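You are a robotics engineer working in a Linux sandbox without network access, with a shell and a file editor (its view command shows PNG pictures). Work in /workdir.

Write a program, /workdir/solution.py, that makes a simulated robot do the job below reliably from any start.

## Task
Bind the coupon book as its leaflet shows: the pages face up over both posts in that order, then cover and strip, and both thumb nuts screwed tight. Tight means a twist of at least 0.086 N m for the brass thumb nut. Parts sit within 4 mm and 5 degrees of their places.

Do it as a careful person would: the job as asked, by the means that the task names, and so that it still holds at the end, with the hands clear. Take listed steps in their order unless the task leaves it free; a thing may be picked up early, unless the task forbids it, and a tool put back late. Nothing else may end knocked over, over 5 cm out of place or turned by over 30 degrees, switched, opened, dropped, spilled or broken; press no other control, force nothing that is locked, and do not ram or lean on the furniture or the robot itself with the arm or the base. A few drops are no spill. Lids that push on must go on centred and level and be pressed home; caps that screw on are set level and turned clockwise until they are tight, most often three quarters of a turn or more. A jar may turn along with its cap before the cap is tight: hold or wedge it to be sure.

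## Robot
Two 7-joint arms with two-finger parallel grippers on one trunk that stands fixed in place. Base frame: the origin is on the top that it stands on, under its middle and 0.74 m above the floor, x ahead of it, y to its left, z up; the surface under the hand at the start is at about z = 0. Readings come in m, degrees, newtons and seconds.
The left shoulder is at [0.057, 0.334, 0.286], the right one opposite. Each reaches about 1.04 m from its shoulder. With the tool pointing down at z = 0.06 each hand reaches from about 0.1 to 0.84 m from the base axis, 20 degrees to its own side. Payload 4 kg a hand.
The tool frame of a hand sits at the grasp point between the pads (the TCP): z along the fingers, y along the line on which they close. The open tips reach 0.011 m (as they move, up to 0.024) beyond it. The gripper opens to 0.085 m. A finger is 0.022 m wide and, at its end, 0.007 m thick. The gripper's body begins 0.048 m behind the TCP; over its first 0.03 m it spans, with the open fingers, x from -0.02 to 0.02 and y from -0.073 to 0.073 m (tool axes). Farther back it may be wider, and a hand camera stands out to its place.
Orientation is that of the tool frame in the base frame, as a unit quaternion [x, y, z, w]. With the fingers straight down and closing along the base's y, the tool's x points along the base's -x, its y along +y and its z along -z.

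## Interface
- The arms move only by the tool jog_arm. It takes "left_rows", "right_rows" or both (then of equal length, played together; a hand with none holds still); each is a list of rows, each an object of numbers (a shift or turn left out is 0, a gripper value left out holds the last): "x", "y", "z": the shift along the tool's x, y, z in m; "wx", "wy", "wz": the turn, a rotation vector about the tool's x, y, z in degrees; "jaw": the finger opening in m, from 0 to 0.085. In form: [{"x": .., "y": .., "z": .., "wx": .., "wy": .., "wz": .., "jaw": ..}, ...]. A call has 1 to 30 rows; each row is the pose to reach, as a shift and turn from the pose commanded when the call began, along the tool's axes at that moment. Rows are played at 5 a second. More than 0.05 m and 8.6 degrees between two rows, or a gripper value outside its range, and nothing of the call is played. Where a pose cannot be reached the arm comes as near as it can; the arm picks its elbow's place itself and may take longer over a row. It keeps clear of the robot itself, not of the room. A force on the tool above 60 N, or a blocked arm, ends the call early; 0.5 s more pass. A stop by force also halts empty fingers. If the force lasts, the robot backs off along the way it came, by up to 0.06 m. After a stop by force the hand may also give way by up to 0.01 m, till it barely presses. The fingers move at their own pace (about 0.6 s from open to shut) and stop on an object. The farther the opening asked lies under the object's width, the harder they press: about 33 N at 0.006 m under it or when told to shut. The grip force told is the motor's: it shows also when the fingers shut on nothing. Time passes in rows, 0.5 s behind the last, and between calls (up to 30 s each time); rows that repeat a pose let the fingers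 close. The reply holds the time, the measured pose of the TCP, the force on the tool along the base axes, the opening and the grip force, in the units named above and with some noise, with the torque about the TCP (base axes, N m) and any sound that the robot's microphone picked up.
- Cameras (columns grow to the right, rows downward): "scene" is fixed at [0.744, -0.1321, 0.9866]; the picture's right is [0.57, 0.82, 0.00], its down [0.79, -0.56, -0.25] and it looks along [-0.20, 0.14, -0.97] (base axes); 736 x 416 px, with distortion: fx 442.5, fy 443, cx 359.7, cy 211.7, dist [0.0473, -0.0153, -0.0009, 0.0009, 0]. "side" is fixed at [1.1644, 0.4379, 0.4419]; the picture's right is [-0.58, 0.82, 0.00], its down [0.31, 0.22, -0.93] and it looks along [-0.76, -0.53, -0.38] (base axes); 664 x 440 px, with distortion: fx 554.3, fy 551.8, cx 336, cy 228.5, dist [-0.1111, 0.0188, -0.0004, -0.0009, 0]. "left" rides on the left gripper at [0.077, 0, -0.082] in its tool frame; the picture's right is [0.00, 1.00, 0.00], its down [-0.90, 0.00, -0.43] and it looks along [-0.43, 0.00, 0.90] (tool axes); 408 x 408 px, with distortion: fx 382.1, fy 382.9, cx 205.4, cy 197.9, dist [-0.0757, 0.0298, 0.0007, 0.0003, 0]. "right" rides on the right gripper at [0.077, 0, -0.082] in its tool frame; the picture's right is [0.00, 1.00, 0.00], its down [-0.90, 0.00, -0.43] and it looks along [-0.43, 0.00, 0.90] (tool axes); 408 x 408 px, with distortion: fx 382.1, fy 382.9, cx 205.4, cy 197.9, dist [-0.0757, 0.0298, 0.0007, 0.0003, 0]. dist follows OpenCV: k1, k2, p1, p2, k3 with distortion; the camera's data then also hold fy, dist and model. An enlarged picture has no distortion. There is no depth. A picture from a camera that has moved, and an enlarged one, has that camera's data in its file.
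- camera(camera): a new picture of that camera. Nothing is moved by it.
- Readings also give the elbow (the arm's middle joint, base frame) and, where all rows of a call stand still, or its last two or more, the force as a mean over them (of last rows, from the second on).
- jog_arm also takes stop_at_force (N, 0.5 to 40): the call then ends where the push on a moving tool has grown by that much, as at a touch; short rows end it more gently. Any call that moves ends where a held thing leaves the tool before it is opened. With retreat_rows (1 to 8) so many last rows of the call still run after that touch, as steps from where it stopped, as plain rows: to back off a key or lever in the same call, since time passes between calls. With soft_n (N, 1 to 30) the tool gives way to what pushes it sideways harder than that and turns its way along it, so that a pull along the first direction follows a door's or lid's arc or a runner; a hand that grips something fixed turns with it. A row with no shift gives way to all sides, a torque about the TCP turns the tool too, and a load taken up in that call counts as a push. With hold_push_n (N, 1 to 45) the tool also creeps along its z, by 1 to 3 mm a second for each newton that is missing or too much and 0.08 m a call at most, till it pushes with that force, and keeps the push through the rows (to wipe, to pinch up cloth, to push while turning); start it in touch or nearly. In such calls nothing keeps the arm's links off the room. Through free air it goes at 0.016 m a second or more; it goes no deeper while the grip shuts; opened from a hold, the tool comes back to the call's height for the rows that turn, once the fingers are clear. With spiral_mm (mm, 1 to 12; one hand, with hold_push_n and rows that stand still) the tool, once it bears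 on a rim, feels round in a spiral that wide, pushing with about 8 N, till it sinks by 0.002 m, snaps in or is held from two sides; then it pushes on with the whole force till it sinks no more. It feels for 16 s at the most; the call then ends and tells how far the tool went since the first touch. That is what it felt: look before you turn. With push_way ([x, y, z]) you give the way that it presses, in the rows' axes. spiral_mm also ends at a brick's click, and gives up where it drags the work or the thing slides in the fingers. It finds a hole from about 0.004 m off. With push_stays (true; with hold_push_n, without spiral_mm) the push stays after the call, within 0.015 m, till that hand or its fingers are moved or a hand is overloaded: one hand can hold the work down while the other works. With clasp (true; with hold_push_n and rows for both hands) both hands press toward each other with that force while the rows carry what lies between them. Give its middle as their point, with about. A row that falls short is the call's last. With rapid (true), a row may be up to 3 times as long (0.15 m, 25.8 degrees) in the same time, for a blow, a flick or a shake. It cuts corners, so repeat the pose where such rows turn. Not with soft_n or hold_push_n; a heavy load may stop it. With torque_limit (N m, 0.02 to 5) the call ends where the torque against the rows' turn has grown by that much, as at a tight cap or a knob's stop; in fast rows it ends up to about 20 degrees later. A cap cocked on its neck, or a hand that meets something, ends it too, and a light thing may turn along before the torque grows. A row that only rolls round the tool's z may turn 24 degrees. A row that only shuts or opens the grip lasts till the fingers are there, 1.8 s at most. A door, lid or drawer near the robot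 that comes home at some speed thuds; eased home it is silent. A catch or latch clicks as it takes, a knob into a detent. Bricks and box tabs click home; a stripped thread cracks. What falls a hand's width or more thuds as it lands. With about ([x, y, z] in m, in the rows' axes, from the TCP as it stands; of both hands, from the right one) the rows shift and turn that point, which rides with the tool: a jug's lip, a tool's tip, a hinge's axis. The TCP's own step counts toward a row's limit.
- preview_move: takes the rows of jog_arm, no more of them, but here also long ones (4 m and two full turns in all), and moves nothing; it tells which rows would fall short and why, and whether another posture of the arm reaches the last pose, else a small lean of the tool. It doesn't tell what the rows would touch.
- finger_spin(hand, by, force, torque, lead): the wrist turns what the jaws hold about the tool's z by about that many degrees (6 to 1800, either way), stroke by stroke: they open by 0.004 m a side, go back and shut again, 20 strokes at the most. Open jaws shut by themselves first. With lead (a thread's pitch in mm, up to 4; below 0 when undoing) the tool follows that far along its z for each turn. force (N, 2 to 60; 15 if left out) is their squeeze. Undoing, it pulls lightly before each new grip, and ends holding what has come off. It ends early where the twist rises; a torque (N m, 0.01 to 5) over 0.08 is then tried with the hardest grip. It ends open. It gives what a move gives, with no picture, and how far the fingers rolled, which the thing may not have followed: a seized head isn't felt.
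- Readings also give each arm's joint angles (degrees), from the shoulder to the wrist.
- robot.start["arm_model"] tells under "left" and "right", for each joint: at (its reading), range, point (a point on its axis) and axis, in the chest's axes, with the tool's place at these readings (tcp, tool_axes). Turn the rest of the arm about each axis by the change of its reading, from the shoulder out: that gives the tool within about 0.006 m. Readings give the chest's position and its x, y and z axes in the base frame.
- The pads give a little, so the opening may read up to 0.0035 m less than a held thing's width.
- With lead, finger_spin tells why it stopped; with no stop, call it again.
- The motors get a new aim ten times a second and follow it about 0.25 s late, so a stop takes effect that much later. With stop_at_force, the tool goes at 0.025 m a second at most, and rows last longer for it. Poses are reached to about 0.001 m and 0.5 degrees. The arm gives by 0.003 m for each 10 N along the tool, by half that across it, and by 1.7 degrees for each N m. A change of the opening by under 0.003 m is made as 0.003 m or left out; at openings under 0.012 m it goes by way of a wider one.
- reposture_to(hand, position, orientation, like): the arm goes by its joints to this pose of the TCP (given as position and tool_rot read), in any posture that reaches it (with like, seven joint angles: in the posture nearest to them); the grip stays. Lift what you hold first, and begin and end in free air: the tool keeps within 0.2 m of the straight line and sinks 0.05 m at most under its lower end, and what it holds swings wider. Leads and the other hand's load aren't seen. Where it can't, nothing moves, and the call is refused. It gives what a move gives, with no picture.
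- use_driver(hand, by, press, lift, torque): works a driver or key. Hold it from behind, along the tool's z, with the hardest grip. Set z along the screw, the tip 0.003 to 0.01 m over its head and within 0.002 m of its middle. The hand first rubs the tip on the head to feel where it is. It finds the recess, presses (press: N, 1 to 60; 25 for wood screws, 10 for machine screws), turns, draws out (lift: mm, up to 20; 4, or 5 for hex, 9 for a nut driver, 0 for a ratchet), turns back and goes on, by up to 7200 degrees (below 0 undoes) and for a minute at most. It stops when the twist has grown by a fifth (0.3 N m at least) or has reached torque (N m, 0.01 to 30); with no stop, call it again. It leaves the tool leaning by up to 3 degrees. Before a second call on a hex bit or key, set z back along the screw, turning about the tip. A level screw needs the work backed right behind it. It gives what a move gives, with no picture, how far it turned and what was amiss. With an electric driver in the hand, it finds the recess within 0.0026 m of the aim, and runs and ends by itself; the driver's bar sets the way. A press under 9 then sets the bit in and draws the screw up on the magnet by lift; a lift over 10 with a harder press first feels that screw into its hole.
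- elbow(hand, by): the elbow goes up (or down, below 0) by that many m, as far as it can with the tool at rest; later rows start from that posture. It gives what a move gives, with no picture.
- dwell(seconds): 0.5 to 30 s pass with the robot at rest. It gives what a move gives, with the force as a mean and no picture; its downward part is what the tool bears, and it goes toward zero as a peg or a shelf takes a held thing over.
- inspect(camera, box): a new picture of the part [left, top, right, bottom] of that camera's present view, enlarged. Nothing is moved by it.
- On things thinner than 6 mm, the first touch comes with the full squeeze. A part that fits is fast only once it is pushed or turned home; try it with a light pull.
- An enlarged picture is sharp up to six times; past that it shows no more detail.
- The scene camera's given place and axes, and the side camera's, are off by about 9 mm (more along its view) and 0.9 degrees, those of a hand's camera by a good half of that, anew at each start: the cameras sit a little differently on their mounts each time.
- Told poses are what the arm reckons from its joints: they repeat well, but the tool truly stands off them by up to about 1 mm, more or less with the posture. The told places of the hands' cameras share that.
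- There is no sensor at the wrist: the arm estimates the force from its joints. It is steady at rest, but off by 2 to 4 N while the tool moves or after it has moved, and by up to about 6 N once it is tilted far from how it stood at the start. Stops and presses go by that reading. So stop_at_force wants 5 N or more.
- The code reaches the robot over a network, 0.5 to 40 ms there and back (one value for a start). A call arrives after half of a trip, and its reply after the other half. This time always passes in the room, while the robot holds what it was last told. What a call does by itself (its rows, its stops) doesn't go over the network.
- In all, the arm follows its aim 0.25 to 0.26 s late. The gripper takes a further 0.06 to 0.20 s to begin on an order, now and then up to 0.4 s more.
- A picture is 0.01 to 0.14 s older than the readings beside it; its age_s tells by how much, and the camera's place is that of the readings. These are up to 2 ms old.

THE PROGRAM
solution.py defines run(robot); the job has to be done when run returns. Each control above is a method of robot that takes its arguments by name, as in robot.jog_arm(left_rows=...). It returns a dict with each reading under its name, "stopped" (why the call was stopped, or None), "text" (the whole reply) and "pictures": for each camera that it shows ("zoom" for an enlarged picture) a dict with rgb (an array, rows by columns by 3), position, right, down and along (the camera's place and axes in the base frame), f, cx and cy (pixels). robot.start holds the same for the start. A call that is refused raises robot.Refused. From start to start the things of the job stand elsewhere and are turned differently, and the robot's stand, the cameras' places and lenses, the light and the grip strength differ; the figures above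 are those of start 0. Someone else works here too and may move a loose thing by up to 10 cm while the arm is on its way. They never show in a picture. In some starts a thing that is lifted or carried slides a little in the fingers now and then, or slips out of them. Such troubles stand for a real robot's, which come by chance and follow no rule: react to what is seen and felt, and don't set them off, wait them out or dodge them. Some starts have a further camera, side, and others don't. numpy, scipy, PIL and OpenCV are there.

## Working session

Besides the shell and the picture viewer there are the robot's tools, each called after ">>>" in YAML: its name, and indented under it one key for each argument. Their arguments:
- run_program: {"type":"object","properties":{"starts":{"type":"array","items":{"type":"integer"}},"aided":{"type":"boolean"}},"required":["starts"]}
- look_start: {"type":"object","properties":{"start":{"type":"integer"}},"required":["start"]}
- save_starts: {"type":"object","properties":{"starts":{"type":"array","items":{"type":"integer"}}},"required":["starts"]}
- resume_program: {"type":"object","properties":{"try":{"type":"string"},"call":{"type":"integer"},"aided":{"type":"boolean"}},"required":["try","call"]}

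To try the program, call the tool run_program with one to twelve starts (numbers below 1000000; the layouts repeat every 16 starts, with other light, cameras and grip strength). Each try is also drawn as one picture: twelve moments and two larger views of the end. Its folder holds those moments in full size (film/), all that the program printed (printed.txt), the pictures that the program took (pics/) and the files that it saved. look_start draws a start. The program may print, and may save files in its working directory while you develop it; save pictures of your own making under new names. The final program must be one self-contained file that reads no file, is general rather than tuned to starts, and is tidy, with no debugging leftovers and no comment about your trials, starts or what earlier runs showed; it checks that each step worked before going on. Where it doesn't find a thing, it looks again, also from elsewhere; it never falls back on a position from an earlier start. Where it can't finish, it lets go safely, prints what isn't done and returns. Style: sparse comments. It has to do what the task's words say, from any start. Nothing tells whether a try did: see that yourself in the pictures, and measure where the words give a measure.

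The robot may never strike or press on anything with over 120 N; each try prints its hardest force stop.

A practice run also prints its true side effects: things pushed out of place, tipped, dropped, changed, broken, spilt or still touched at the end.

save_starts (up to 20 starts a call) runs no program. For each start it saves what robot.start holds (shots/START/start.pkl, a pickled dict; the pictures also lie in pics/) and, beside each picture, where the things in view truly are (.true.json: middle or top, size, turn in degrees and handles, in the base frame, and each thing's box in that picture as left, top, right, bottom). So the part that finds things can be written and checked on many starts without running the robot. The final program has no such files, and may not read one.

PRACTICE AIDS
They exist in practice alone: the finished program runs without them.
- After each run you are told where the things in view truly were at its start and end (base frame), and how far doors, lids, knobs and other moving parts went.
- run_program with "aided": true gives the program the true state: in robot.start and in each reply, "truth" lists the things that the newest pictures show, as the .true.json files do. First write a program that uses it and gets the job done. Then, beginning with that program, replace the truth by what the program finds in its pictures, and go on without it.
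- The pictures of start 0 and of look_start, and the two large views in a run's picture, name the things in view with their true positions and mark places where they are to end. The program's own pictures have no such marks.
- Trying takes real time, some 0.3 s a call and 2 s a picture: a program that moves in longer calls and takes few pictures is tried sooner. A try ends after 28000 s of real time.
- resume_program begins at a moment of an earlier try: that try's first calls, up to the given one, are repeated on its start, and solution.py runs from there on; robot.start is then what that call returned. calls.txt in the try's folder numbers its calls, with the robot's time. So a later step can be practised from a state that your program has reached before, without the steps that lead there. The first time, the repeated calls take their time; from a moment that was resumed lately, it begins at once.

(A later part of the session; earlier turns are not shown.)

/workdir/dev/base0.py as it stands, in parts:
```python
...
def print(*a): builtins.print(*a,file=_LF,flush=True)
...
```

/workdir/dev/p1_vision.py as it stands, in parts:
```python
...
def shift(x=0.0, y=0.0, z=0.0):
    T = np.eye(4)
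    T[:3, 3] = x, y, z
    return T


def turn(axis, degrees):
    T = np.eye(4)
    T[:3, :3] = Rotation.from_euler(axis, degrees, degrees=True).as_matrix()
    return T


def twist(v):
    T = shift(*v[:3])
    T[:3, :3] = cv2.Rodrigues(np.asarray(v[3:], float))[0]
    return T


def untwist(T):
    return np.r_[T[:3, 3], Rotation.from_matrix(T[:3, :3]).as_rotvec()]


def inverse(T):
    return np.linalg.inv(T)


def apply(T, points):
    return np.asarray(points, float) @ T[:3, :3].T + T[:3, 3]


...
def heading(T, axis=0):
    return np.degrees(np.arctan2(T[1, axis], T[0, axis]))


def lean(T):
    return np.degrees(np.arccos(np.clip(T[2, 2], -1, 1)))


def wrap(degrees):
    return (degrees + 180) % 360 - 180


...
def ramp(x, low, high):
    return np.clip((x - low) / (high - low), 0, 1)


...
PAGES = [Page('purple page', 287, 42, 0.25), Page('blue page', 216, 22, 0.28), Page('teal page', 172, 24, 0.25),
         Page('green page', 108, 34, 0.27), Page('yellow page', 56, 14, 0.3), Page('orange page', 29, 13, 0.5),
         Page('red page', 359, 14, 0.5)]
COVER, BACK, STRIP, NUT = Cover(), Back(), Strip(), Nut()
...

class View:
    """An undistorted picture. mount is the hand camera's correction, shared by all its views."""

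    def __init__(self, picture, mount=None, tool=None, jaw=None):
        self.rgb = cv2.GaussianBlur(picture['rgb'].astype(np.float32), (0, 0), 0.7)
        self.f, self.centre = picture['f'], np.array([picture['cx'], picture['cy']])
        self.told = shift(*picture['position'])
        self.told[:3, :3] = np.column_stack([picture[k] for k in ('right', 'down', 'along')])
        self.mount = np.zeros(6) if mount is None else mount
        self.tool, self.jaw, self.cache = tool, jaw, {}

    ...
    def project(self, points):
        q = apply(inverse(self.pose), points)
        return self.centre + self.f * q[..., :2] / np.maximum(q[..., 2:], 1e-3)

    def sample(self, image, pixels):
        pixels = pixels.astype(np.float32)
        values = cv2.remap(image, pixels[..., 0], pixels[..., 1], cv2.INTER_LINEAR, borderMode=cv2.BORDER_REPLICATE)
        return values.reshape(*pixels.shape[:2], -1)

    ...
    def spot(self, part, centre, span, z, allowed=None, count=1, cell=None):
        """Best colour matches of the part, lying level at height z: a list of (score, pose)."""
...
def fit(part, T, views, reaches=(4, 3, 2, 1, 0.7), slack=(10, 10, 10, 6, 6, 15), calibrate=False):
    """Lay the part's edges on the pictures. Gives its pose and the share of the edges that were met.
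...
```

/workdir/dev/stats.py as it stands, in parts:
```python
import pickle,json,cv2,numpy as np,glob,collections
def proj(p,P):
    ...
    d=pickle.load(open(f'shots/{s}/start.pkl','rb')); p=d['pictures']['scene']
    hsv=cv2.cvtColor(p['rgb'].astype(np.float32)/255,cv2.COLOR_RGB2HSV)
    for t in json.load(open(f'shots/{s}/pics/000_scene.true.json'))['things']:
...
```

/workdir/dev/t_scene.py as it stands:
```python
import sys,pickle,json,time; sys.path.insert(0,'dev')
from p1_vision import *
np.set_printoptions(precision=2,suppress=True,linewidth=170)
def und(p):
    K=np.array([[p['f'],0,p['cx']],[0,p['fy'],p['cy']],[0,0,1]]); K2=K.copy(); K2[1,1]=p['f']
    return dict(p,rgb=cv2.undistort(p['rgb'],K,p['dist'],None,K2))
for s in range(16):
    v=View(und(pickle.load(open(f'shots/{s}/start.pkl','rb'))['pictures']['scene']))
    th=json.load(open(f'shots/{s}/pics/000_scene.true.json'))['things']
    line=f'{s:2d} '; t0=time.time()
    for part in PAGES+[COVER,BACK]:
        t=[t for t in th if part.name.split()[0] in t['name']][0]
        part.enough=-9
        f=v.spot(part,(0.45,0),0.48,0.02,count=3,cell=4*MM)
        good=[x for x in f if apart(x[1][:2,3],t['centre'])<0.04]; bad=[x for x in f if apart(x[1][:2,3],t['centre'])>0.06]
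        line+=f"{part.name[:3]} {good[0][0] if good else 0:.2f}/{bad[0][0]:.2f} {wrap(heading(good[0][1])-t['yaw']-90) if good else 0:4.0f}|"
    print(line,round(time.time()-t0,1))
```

```bash
cd /workdir; sed -i 's/count=3,cell/count=5,cell/; s/{bad\[0\]\[0\]:.2f}/{bad[0][0] if bad else -1:.2f}/' dev/t_scene.py; python3 dev/t_scene.py
```

```text
 0 pur 0.74/0.31   -1|blu 0.77/0.38    0|tea 0.78/0.37    1|gre 0.79/0.35    0|yel 0.70/0.41   -6|ora 0.00/0.46    0|red 0.84/0.36    0|cov 0.97/0.79    1|bac 0.72/0.53   -3| 9.0
 1 pur 0.85/0.50   -1|blu 0.93/0.46    0|tea 0.88/0.50    1|gre 0.90/0.55    0|yel 0.75/0.47    0|ora 0.78/0.51    1|red 0.83/0.50    0|cov 1.06/0.76    1|bac 0.90/0.53    3| 9.3
 2 pur 0.88/0.46    2|blu 0.85/0.47    3|tea 0.82/0.46    4|gre 0.80/0.53    3|yel 0.76/0.48   -3|ora 0.70/0.51    4|red 0.78/0.46    3|cov 0.96/0.86    4|bac 0.90/0.53 -180| 8.9
 3 pur 0.80/0.45    2|blu 0.81/0.49    3|tea 0.83/0.49    4|gre 0.88/0.53    3|yel 0.67/0.46   -3|ora 0.59/0.50    4|red 0.79/0.50    3|cov 0.96/0.78    4|bac 0.89/0.60 -180| 8.5
 4 pur 0.85/0.48   -1|blu 0.89/0.50    0|tea 0.84/0.55    1|gre 0.86/0.54    0|yel 0.59/0.48    0|ora 0.73/0.53    1|red 0.76/0.47    0|cov 1.00/0.77    1|bac 0.88/0.53 -177| 9.0
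 5 pur 0.80/0.34   -1|blu 0.63/0.33    0|tea 0.79/0.36    1|gre 0.80/0.42    0|yel 0.72/0.37    0|ora 0.00/0.43    0|red 0.78/0.40    0|cov 1.02/0.76    1|bac 0.62/0.55   -3| 9.8
 6 pur 0.83/0.50   -1|blu 0.75/0.49    0|tea 0.88/0.55    1|gre 0.79/0.52    0|yel 0.72/0.50    0|ora 0.00/0.46    0|red 0.83/0.50    0|cov 1.01/0.81    1|bac 0.88/0.51   -3| 9.3
 7 pur 0.84/0.38   -1|blu 0.86/0.45    0|tea 0.78/0.46    1|gre 0.83/0.48    0|yel 0.52/0.44  -96|ora 0.46/0.51    1|red 0.74/0.44    0|cov 0.89/0.76    1|bac 0.62/0.49  177| 9.9
 8 pur 0.81/0.45    2|blu 0.85/0.45    3|tea 0.81/0.48   -2|gre 0.82/0.48    3|yel 0.71/0.47   -3|ora 0.67/0.45   -2|red 0.75/0.45    3|cov 1.06/0.77    4|bac 0.88/0.54 -180| 9.5
 9 pur 0.87/0.49    2|blu 0.83/0.50    3|tea 0.82/0.51    4|gre 0.86/0.53    3|yel 0.75/0.49    3|ora 0.63/0.52   -2|red 0.78/0.50    3|cov 0.95/0.79    4|bac 0.90/0.52 -180| 8.3
10 pur 0.81/0.41   -1|blu 0.82/0.43    0|tea 0.88/0.43    1|gre 0.87/0.47    0|yel 0.75/0.39    0|ora 0.53/0.49    1|red 0.79/0.44    0|cov 1.04/0.70    1|bac 0.79/0.52   -3| 8.4
11 pur 0.81/0.45   -1|blu 0.91/0.51    0|tea 0.88/0.51    1|gre 0.80/0.50    0|yel 0.54/0.45   -6|ora 0.73/0.48    1|red 0.81/0.47    0|cov 0.98/0.77    1|bac 0.87/0.53 -177| 8.2
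12 pur 0.80/0.47    2|blu 0.83/0.46    3|tea 0.82/0.47   -2|gre 0.82/0.47    3|yel 0.71/0.47    3|ora 0.66/0.50    4|red 0.69/0.47    3|cov 0.90/0.74    4|bac 0.90/0.51 -180| 8.4
13 pur 0.85/0.46   -1|blu 0.89/0.46    0|tea 0.88/0.47    1|gre 0.80/0.49    0|yel 0.64/0.48    0|ora 0.52/0.53    1|red 0.76/0.46    0|cov 0.98/0.74    1|bac 0.83/0.46   -3| 9.3
14 pur 0.85/0.47   -1|blu 0.87/0.44    0|tea 0.90/0.46    1|gre 0.87/0.54    0|yel 0.67/0.48    0|ora 0.00/0.53    0|red 0.84/0.48    0|cov 0.98/0.79    1|bac 0.89/0.48    3| 9.6
15 pur 0.86/0.53    2|blu 0.85/0.51    3|tea 0.82/0.51   -2|gre 0.81/0.52    3|yel 0.70/0.49    3|ora 0.73/0.50   -2|red 0.77/0.49    3|cov 0.95/0.82    4|bac 0.88/0.57 -180| 8.8
```

```bash
cd /workdir; python3 - <<'E'
import re
s=open('dev/p1_vision.py').read()
s=s.replace('''        self.rgb = cv2.GaussianBlur(picture['rgb'].astype(np.float32), (0, 0), 0.7)
''','''        self.rgb = balanced(cv2.GaussianBlur(picture['rgb'].astype(np.float32), (0, 0), 0.7))
''')
s=s.replace('''class View:''','''def balanced(rgb):
    """Take out the colour cast, going by the grey things in the picture."""
    pixels = rgb[::4, ::4].reshape(-1, 3)
    top = pixels.max(1)
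    grey = pixels[(top > 70) & (top < 245) & (pixels.min(1) > 0.74 * top)]
    if len(grey) < 0.03 * len(pixels):
        return rgb
    cast = np.median(grey / grey.mean(1, keepdims=True), axis=0)
    blown = ramp(rgb.min(2, keepdims=True), 215, 250)
    return (rgb * (blown + (1 - blown) * cast.min() / cast)).astype(np.float32)


class View:''')
open('dev/p1_vision.py','w').write(s)
s=open('dev/stats.py').read()
s=s.replace("import pickle,","import sys; sys.path.insert(0,'dev')\nfrom p1_vision import balanced\nimport pickle,").replace("p['rgb'].astype(np.float32)/255","balanced(p['rgb'].astype(np.float32))/255")
open('dev/stats.py','w').write(s)
E
python3 dev/stats.py
cat > dev/t_hand.py <<'E'
import sys,pickle,json,time,glob; sys.path.insert(0,'dev')
from p1_vision import *
np.set_printoptions(precision=2,suppress=True,linewidth=170)
def load(f,mount=None):
    p=pickle.load(open(f,'rb')); T=shift(*p['tool'][0]); T[:3,:3]=p['tool'][1]
    return View(p,mount,T,p['tool'][2])
def part_of(n): return [p for p in PAGES+[COVER] if n in p.name][0]
M={}
for s in (15,10,5,4):
    d=f'runs/005_start{s}/'; th=pickle.load(open(d+'truth.pkl','rb'))
    for h in('right','left'):
        fs=sorted(glob.glob(d+f'cal_{h}*.pkl')); n=fs[0].split('_')[-2]; part=part_of(n)
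        m=np.zeros(6); M[s,h]=m; vs=[load(f,m) for f in [d+n+'.pkl']+fs]
        Ts=[]
        for v in vs:
            sc,T=v.spot(part,v.tool[:2,3],0.07,0.0192)[0]; T,q=fit(part,T,[v]); Ts.append(T)
        # mount from the single poses first
        from scipy.optimize import least_squares
        rel=[inverse(v.told)@T for v,T in zip(vs,Ts)]
        def res(x): return np.concatenate([untwist(inverse(Ts[0]@twist(x[6:]))@v.told@twist(x[:6])@r)*[1,1,.3,.02,.02,.05]/0.0003 for v,r in zip(vs,rel)]+[x[:6]/([.006]*3+[.012]*3)])
        x=least_squares(res,np.zeros(12)).x; m[:]=x[:6]; m0=m.copy()
        T,q=fit(part,Ts[0]@twist(x[6:]),vs,reaches=(2,1.5,1,.7,.7,.5),calibrate=True)
        print(s,h,n,'q %.2f'%q,'mount',m[:3]*1e3,np.degrees(m[3:]),'first',(m0-m)[:3]*1e3,'pos',T[:3,3]*1e3,'lean %.2f yaw %.2f'%(lean(T),heading(T)))
        print('    single',*[ (fit(part,T,[v])[0]-T)[:3,3]*1e3 for v in vs])
        vs=[load(f,m) for f in sorted(glob.glob(d+f'back_{h}*.pkl'))]
        t=[t for t in th if 'back' in t['name']][0]
        for v in vs[:2]:
            sc,T=v.spot(BACK,t['centre'],0.05,0.0105)[0]
            if abs(wrap(heading(T)-t['yaw']-90))>90: T=T@turn('z',180)
            T,q=fit(BACK,T,[v],slack=(10,10,3,1,1,10)); print('    back %.2f q %.2f'%(sc,q),T[:3,3]*1e3,'lean %.2f yaw %.2f'%(lean(T),heading(T)),t['centre'])
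    line=''
    for part in PAGES+[COVER]:
        n=part.name.split()[0]; t=[t for t in th if n in t['name']][0]
        v=load(d+n+'.pkl',M[s,'left' if t['centre'][1]>0 else 'right'])
        sc,T=v.spot(part,v.tool[:2,3],0.07,0.0192)[0]; T,q=fit(part,T,[v])
        hsv=cv2.cvtColor(v.sample(v.rgb,v.project(apply(T,[[[x,y,0] for x in(.045,-.06,-.05) for y in(-.022,.022)]])))/255,cv2.COLOR_RGB2HSV)
        c=apply(T,[-.0035*(n!='cover'),0,0])
        line+=f"\n    {n:7s} {sc:.2f} q{q:.2f} {(c-t['centre'])*1e3} z{T[2,3]*1e3:.1f} lean{lean(T):.1f} hsv{np.median(hsv[0],0)}"
    print(line if s in (15,5) else '')
pickle.dump(M,open('dev/mounts.pkl','wb'))
E
python3 dev/t_hand.py
```

```text
purple  268.55 271.26 274.73 277.03 287.57 |   0.31   0.34   0.36   0.37   0.41 |   0.38   0.66   0.79   0.85   0.87
blue    215.77 216.02 217.45 218.63 219.22 |   0.44   0.44   0.47   0.51   0.54 |   0.69   0.74   0.82   0.88   0.92
teal    182.96 184.13 185.48 187.03 189.66 |   0.35   0.37   0.40   0.42   0.45 |   0.67   0.71   0.81   0.87   0.93
green   108.39 112.16 117.90 119.94 122.91 |   0.25   0.28   0.30   0.33   0.37 |   0.56   0.65   0.69   0.76   0.81
yellow   51.47  61.95  66.56  71.71  74.46 |   0.19   0.31   0.35   0.41   0.61 |   0.76   0.80   0.87   0.92   0.93
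orange   19.58  30.58  34.39  39.24  43.35 |   0.40   0.49   0.55   0.60   0.65 |   0.09   0.71   0.82   0.88   0.89
red      -3.90  -2.33  -0.97  -0.39   0.48 |   0.57   0.59   0.61   0.65   0.66 |   0.67   0.70   0.80   0.84   0.89
cream     0.00  60.75 128.02 202.26 211.53 |   0.00   0.02   0.03   0.06   0.08 |   0.78   0.85   0.95   1.00   1.00
walnut   18.12  18.72  19.77  21.09  22.25 |   0.29   0.39   0.50   0.54   0.68 |   0.47   0.50   0.57   0.61   0.73
brass    35.18  41.27  48.04  66.40 203.17 |   0.03   0.24   0.55   0.66   0.84 |   0.38   0.66   0.79   0.85   0.92
back     32.49  38.08  39.40  40.48  40.74 |   0.39   0.42   0.45   0.45   0.58 |   0.67   0.71   0.77   0.83   0.88
board    89.69 167.73 191.51 200.17 207.87 |   0.01   0.02   0.02   0.04   0.07 |   0.62   0.65   0.71   0.79   0.81
table    13.92  25.92  29.61  32.03 193.70 |   0.03   0.13   0.16   0.28   0.35 |   0.44   0.59   0.73   0.78   0.84
floor     9.85  12.71  13.90  14.73  17.28 |   0.21   0.23   0.29   0.36   0.43 |   0.50   0.51   0.57   0.62   0.71
15 right blue q 0.85 mount [-4.85  0.53 -0.01] [-0.52  0.21  0.55] first [ 0.3  -0.19  0.06] pos [ 552.21 -120.04   14.08] lean 0.20 yaw -176.96
    single [-0.03 -0.05  0.2 ] [-0.11 -0.23 -0.48] [-0.11  0.32 -0.28] [ 0.02  0.01 -0.09] [-0.03  0.02  0.08]
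    back 0.95 q 0.93 [439.04  99.64   6.01] lean 0.76 yaw 180.00 [0.44, 0.1, 0.027]
    back 0.94 q 0.97 [440.13  99.7    5.8 ] lean 0.09 yaw -179.98 [0.44, 0.1, 0.027]
15 left purple q 0.87 mount [-0.98  1.43 -3.84] [-0.19  0.02  0.11] first [ 0.25 -1.48  3.48] pos [385.48 224.94  16.08] lean 0.26 yaw 178.11
    single [-0.   -0.04 -0.14] [-0.    0.08 -0.05] [ 0.04  0.14 -0.06] [ 0.    0.01 -0.07] [-0.    0.    0.03]
    back 0.94 q 0.96 [440.47  99.8    7.48] lean 0.11 yaw -179.88 [0.44, 0.1, 0.027]
    back 0.92 q 0.99 [440.5  100.11   7.63] lean 0.08 yaw -179.88 [0.44, 0.1, 0.027]

    purple  0.91 q0.90 [-0.03 -0.21 -3.04] z16.0 lean0.1 hsv[272.77   0.4    0.68]
    blue    0.90 q0.85 [ 0.67  0.09 -4.72] z14.3 lean0.6 hsv[219.18   0.53   0.85]
    teal    0.85 q0.90 [ 0.02  0.13 -3.01] z16.0 lean0.2 hsv[185.21   0.47   0.68]
    green   0.86 q0.85 [ 0.57 -0.36 -5.01] z14.0 lean0.3 hsv[120.4    0.31   0.71]
    yellow  0.87 q0.89 [ 0.09 -0.05 -2.85] z16.2 lean0.4 hsv[54.9   0.5   0.74]
    orange  0.88 q0.84 [ 0.61  0.11 -4.51] z14.5 lean0.1 hsv[32.08  0.58  0.89]
    red     0.86 q0.91 [ 0.08  0.22 -2.61] z16.4 lean0.2 hsv[358.68   0.64   0.73]
    cover   1.07 q0.87 [ 0.1  -0.11 -4.77] z15.2 lean0.2 hsv[56.25  0.04  0.96]
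10 right blue q 0.86 mount [-0.78 -1.15 -2.22] [0.39 0.7  0.3 ] first [ 0.53 -0.9   1.04] pos [ 374.99 -192.92   27.22] lean 0.09 yaw 138.21
    single [ 0.01 -0.03  0.03] [-0.1   0.06  0.06] [ 0.03 -0.05  0.18] [-0.03 -0.05 -0.06] [ 0.02  0.01 -0.14]
    back 0.73 q 0.32 [453.99  38.88  13.17] lean 0.18 yaw 136.34 [0.453, 0.042, 0.027]
    back 0.71 q 0.17 [461.39  31.04  10.7 ] lean 0.03 yaw 132.37 [0.453, 0.042, 0.027]
10 left purple q 0.88 mount [1.03 0.32 3.27] [-0.72 -0.25 -0.13] first [-0.08  1.11 -2.31] pos [502.32 170.12  20.05] lean 0.28 yaw 132.90
    single [-0.04 -0.03  0.04] [-0.18 -0.03 -0.41] [ 0.04  0.23 -0.12] [0.07 0.11 0.16] [-0.01  0.01  0.16]
    back 0.84 q 0.97 [453.13  42.6   11.78] lean 0.22 yaw 134.90 [0.453, 0.042, 0.027]
    back 0.75 q 0.98 [452.98  43.03  11.96] lean 0.42 yaw 134.91 [0.453, 0.042, 0.027]Traceback (most recent call last):
  File "/workdir/dev/t_hand.py", line 35, in <module>
    sc,T=v.spot(part,v.tool[:2,3],0.07,0.0192)[0]; T,q=fit(part,T,[v])
         ~~~~~~~~~~~~~~~~~~~~~~~~~~~~~~~~~~~~~^^^
IndexError: list index out of range
```

```bash
cd /workdir; sed -i 's/blown = ramp(rgb.min(2, keepdims=True), 215, 250)/blown = ramp(rgb.max(2, keepdims=True), 225, 252)/' dev/p1_vision.py
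python3 - <<'E'
s=open('dev/t_hand.py').read()
s=s.replace("T,q=fit(part,Ts[0]@twist(x[6:]),vs,reaches=(2,1.5,1,.7,.7,.5),calibrate=True)","T=Ts[0]@twist(x[6:]); dz=0.0192-T[2,3]; T[2,3]+=dz; m[:3]+=vs[0].told[2,:3]*dz; m0=m.copy()\n        T,q=fit(part,T,vs,reaches=(2,1.5,1,.7,.7,.5),slack=(10,10,.1,1,1,10),calibrate=True)")
s=s.replace("        sc,T=v.spot(part,v.tool[:2,3],0.07,0.0192)[0]; T,q=fit(part,T,[v])\n        hsv","        part.enough=0;sc,T=v.spot(part,v.tool[:2,3],0.07,0.0192)[0]; T,q=fit(part,T,[v])\n        hsv").replace("s in (15,5)","s in (10,5)").replace("print('    single'","0 and print('    single'")
open('dev/t_hand.py','w').write(s)
E
python3 dev/t_hand.py
```

```text
15 right blue q 0.86 mount [-4.66  2.67 -4.66] [-0.54  0.17  0.58] first [ 0.27 -0.01 -0.17] pos [ 552.17 -120.     19.2 ] lean 0.06 yaw -177.01
    back 0.93 q 0.96 [440.32  99.68  10.5 ] lean 0.07 yaw 180.00 [0.44, 0.1, 0.027]
    back 0.89 q 0.98 [440.53  99.72  10.75] lean 0.13 yaw 179.97 [0.44, 0.1, 0.027]
15 left purple q 0.86 mount [-0.91  2.83 -6.61] [-0.17  0.    0.08] first [ 0.22  0.16 -0.03] pos [385.51 224.95  19.2 ] lean 0.19 yaw 178.12
    back 0.92 q 0.96 [440.49  99.81  10.46] lean 0.12 yaw -179.87 [0.44, 0.1, 0.027]
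    back 0.88 q 0.97 [441.19 100.14  10.35] lean 0.28 yaw -179.88 [0.44, 0.1, 0.027]

10 right blue q 0.87 mount [-0.78 -4.48  4.98] [0.42 0.71 0.33] first [ 0.61 -0.61  0.01] pos [ 375.   -192.91   19.2 ] lean 0.09 yaw 138.19
    back 0.82 q 0.93 [451.26  41.78  10.31] lean 0.10 yaw 135.20 [0.453, 0.042, 0.027]
    back 0.80 q 0.99 [451.11  41.58  10.84] lean 0.14 yaw 135.20 [0.453, 0.042, 0.027]
10 left purple q 0.88 mount [ 1.16 -0.27  3.97] [-0.78 -0.28 -0.08] first [-0.02  0.4  -0.06] pos [502.31 170.2   19.2 ] lean 0.32 yaw 132.85
    back 0.83 q 0.90 [453.14  42.53   9.92] lean 0.63 yaw 135.02 [0.453, 0.042, 0.027]
    back 0.80 q 0.96 [454.1   41.97  10.54] lean 0.19 yaw 134.87 [0.453, 0.042, 0.027]

    purple  0.88 q0.91 [0.67 0.56 0.26] z19.2 lean0.4 hsv[271.78   0.4    0.85]
    blue    0.90 q0.90 [-1.4  -0.28  0.25] z19.3 lean0.3 hsv[219.34   0.52   0.87]
    teal    0.86 q0.92 [0.16 0.55 0.77] z19.8 lean0.2 hsv[174.67   0.41   0.92]
    green   0.89 q0.88 [-1.52 -0.63  0.37] z19.4 lean0.2 hsv[120.33   0.34   0.65]
    yellow  0.87 q0.90 [1.09 0.32 0.89] z19.8 lean0.7 hsv[60.02  0.45  1.  ]
    orange  0.85 q0.91 [-1.2  -0.7  -0.22] z18.8 lean0.3 hsv[29.32  0.67  1.  ]
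    red     0.89 q0.84 [0.03 0.03 0.05] z19.0 lean0.6 hsv[2.87 0.65 1.  ]
    cover   1.08 q0.94 [-0.95 -0.59 -0.44] z19.6 lean0.1 hsv[59.49  0.08  1.  ]
5 right blue q 0.86 mount [-1.32  0.18 -1.59] [-0.21 -0.26  0.55] first [-0.09  0.32 -0.03] pos [ 375.98 -191.81   19.2 ] lean 0.48 yaw 137.43
    back 0.83 q 0.97 [452.46  42.9   11.08] lean 0.13 yaw 134.47 [0.453, 0.042, 0.027]
    back 0.79 q 0.98 [452.28  42.92  10.75] lean 0.03 yaw 134.45 [0.453, 0.042, 0.027]
5 left purple q 0.76 mount [ 2.3  -0.28 -2.83] [-0.18  0.37 -0.05] first [ 0.28 -0.25  0.08] pos [501.22 169.87  19.2 ] lean 0.53 yaw 132.94
    back 0.83 q 0.97 [451.77  42.31  10.79] lean 0.04 yaw 134.86 [0.453, 0.042, 0.027]
    back 0.83 q 0.97 [451.64  42.47  10.9 ] lean 0.08 yaw 134.87 [0.453, 0.042, 0.027]

    purple  0.89 q0.83 [-0.73  0.47  0.52] z19.5 lean0.1 hsv[271.89   0.4    0.77]
    blue    0.92 q0.90 [-0.45  0.86  0.11] z19.1 lean0.2 hsv[219.97   0.51   0.8 ]
    teal    0.87 q0.83 [-0.84  0.36  0.53] z19.5 lean0.2 hsv[184.18   0.45   0.74]
    green   0.88 q0.90 [-0.4   1.08  0.11] z19.1 lean0.3 hsv[118.01   0.34   0.61]
    yellow  0.88 q0.91 [-0.63 -0.06 -0.68] z18.3 lean0.2 hsv[53.15  0.56  1.  ]
    orange  0.84 q0.89 [-0.45  0.97 -0.27] z18.7 lean0.1 hsv[29.1   0.67  0.99]
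    red     0.90 q0.83 [-1.25 -0.34  0.17] z19.2 lean0.1 hsv[2.29 0.67 0.96]
    cover   1.07 q0.94 [ 0.26  0.26 -0.29] z19.7 lean0.3 hsv[58.2   0.03  1.  ]
4 right blue q 0.86 mount [ 4.04 -2.13 -1.71] [-0.54  0.53 -0.34] first [ 0.36 -0.08 -0.01] pos [ 687.83 -119.4    19.2 ] lean 0.04 yaw -131.69
    back 0.89 q 0.98 [453.19 -42.58  10.37] lean 0.14 yaw -134.72 [0.453, -0.042, 0.027]
    back 0.85 q 0.99 [452.94 -42.56  10.51] lean 0.04 yaw -134.68 [0.453, -0.042, 0.027]
4 left purple q 0.87 mount [-3.78  0.06  8.24] [-0.06  0.   -0.1 ] first [ 0.11  0.07 -0.03] pos [324.99   6.68  19.2 ] lean 0.12 yaw -137.04
    back 0.86 q 0.98 [452.37 -42.94  10.62] lean 0.15 yaw -135.06 [0.453, -0.042, 0.027]
    back 0.79 q 0.97 [453.01 -42.49  10.51] lean 0.26 yaw -135.05 [0.453, -0.042, 0.027]
```

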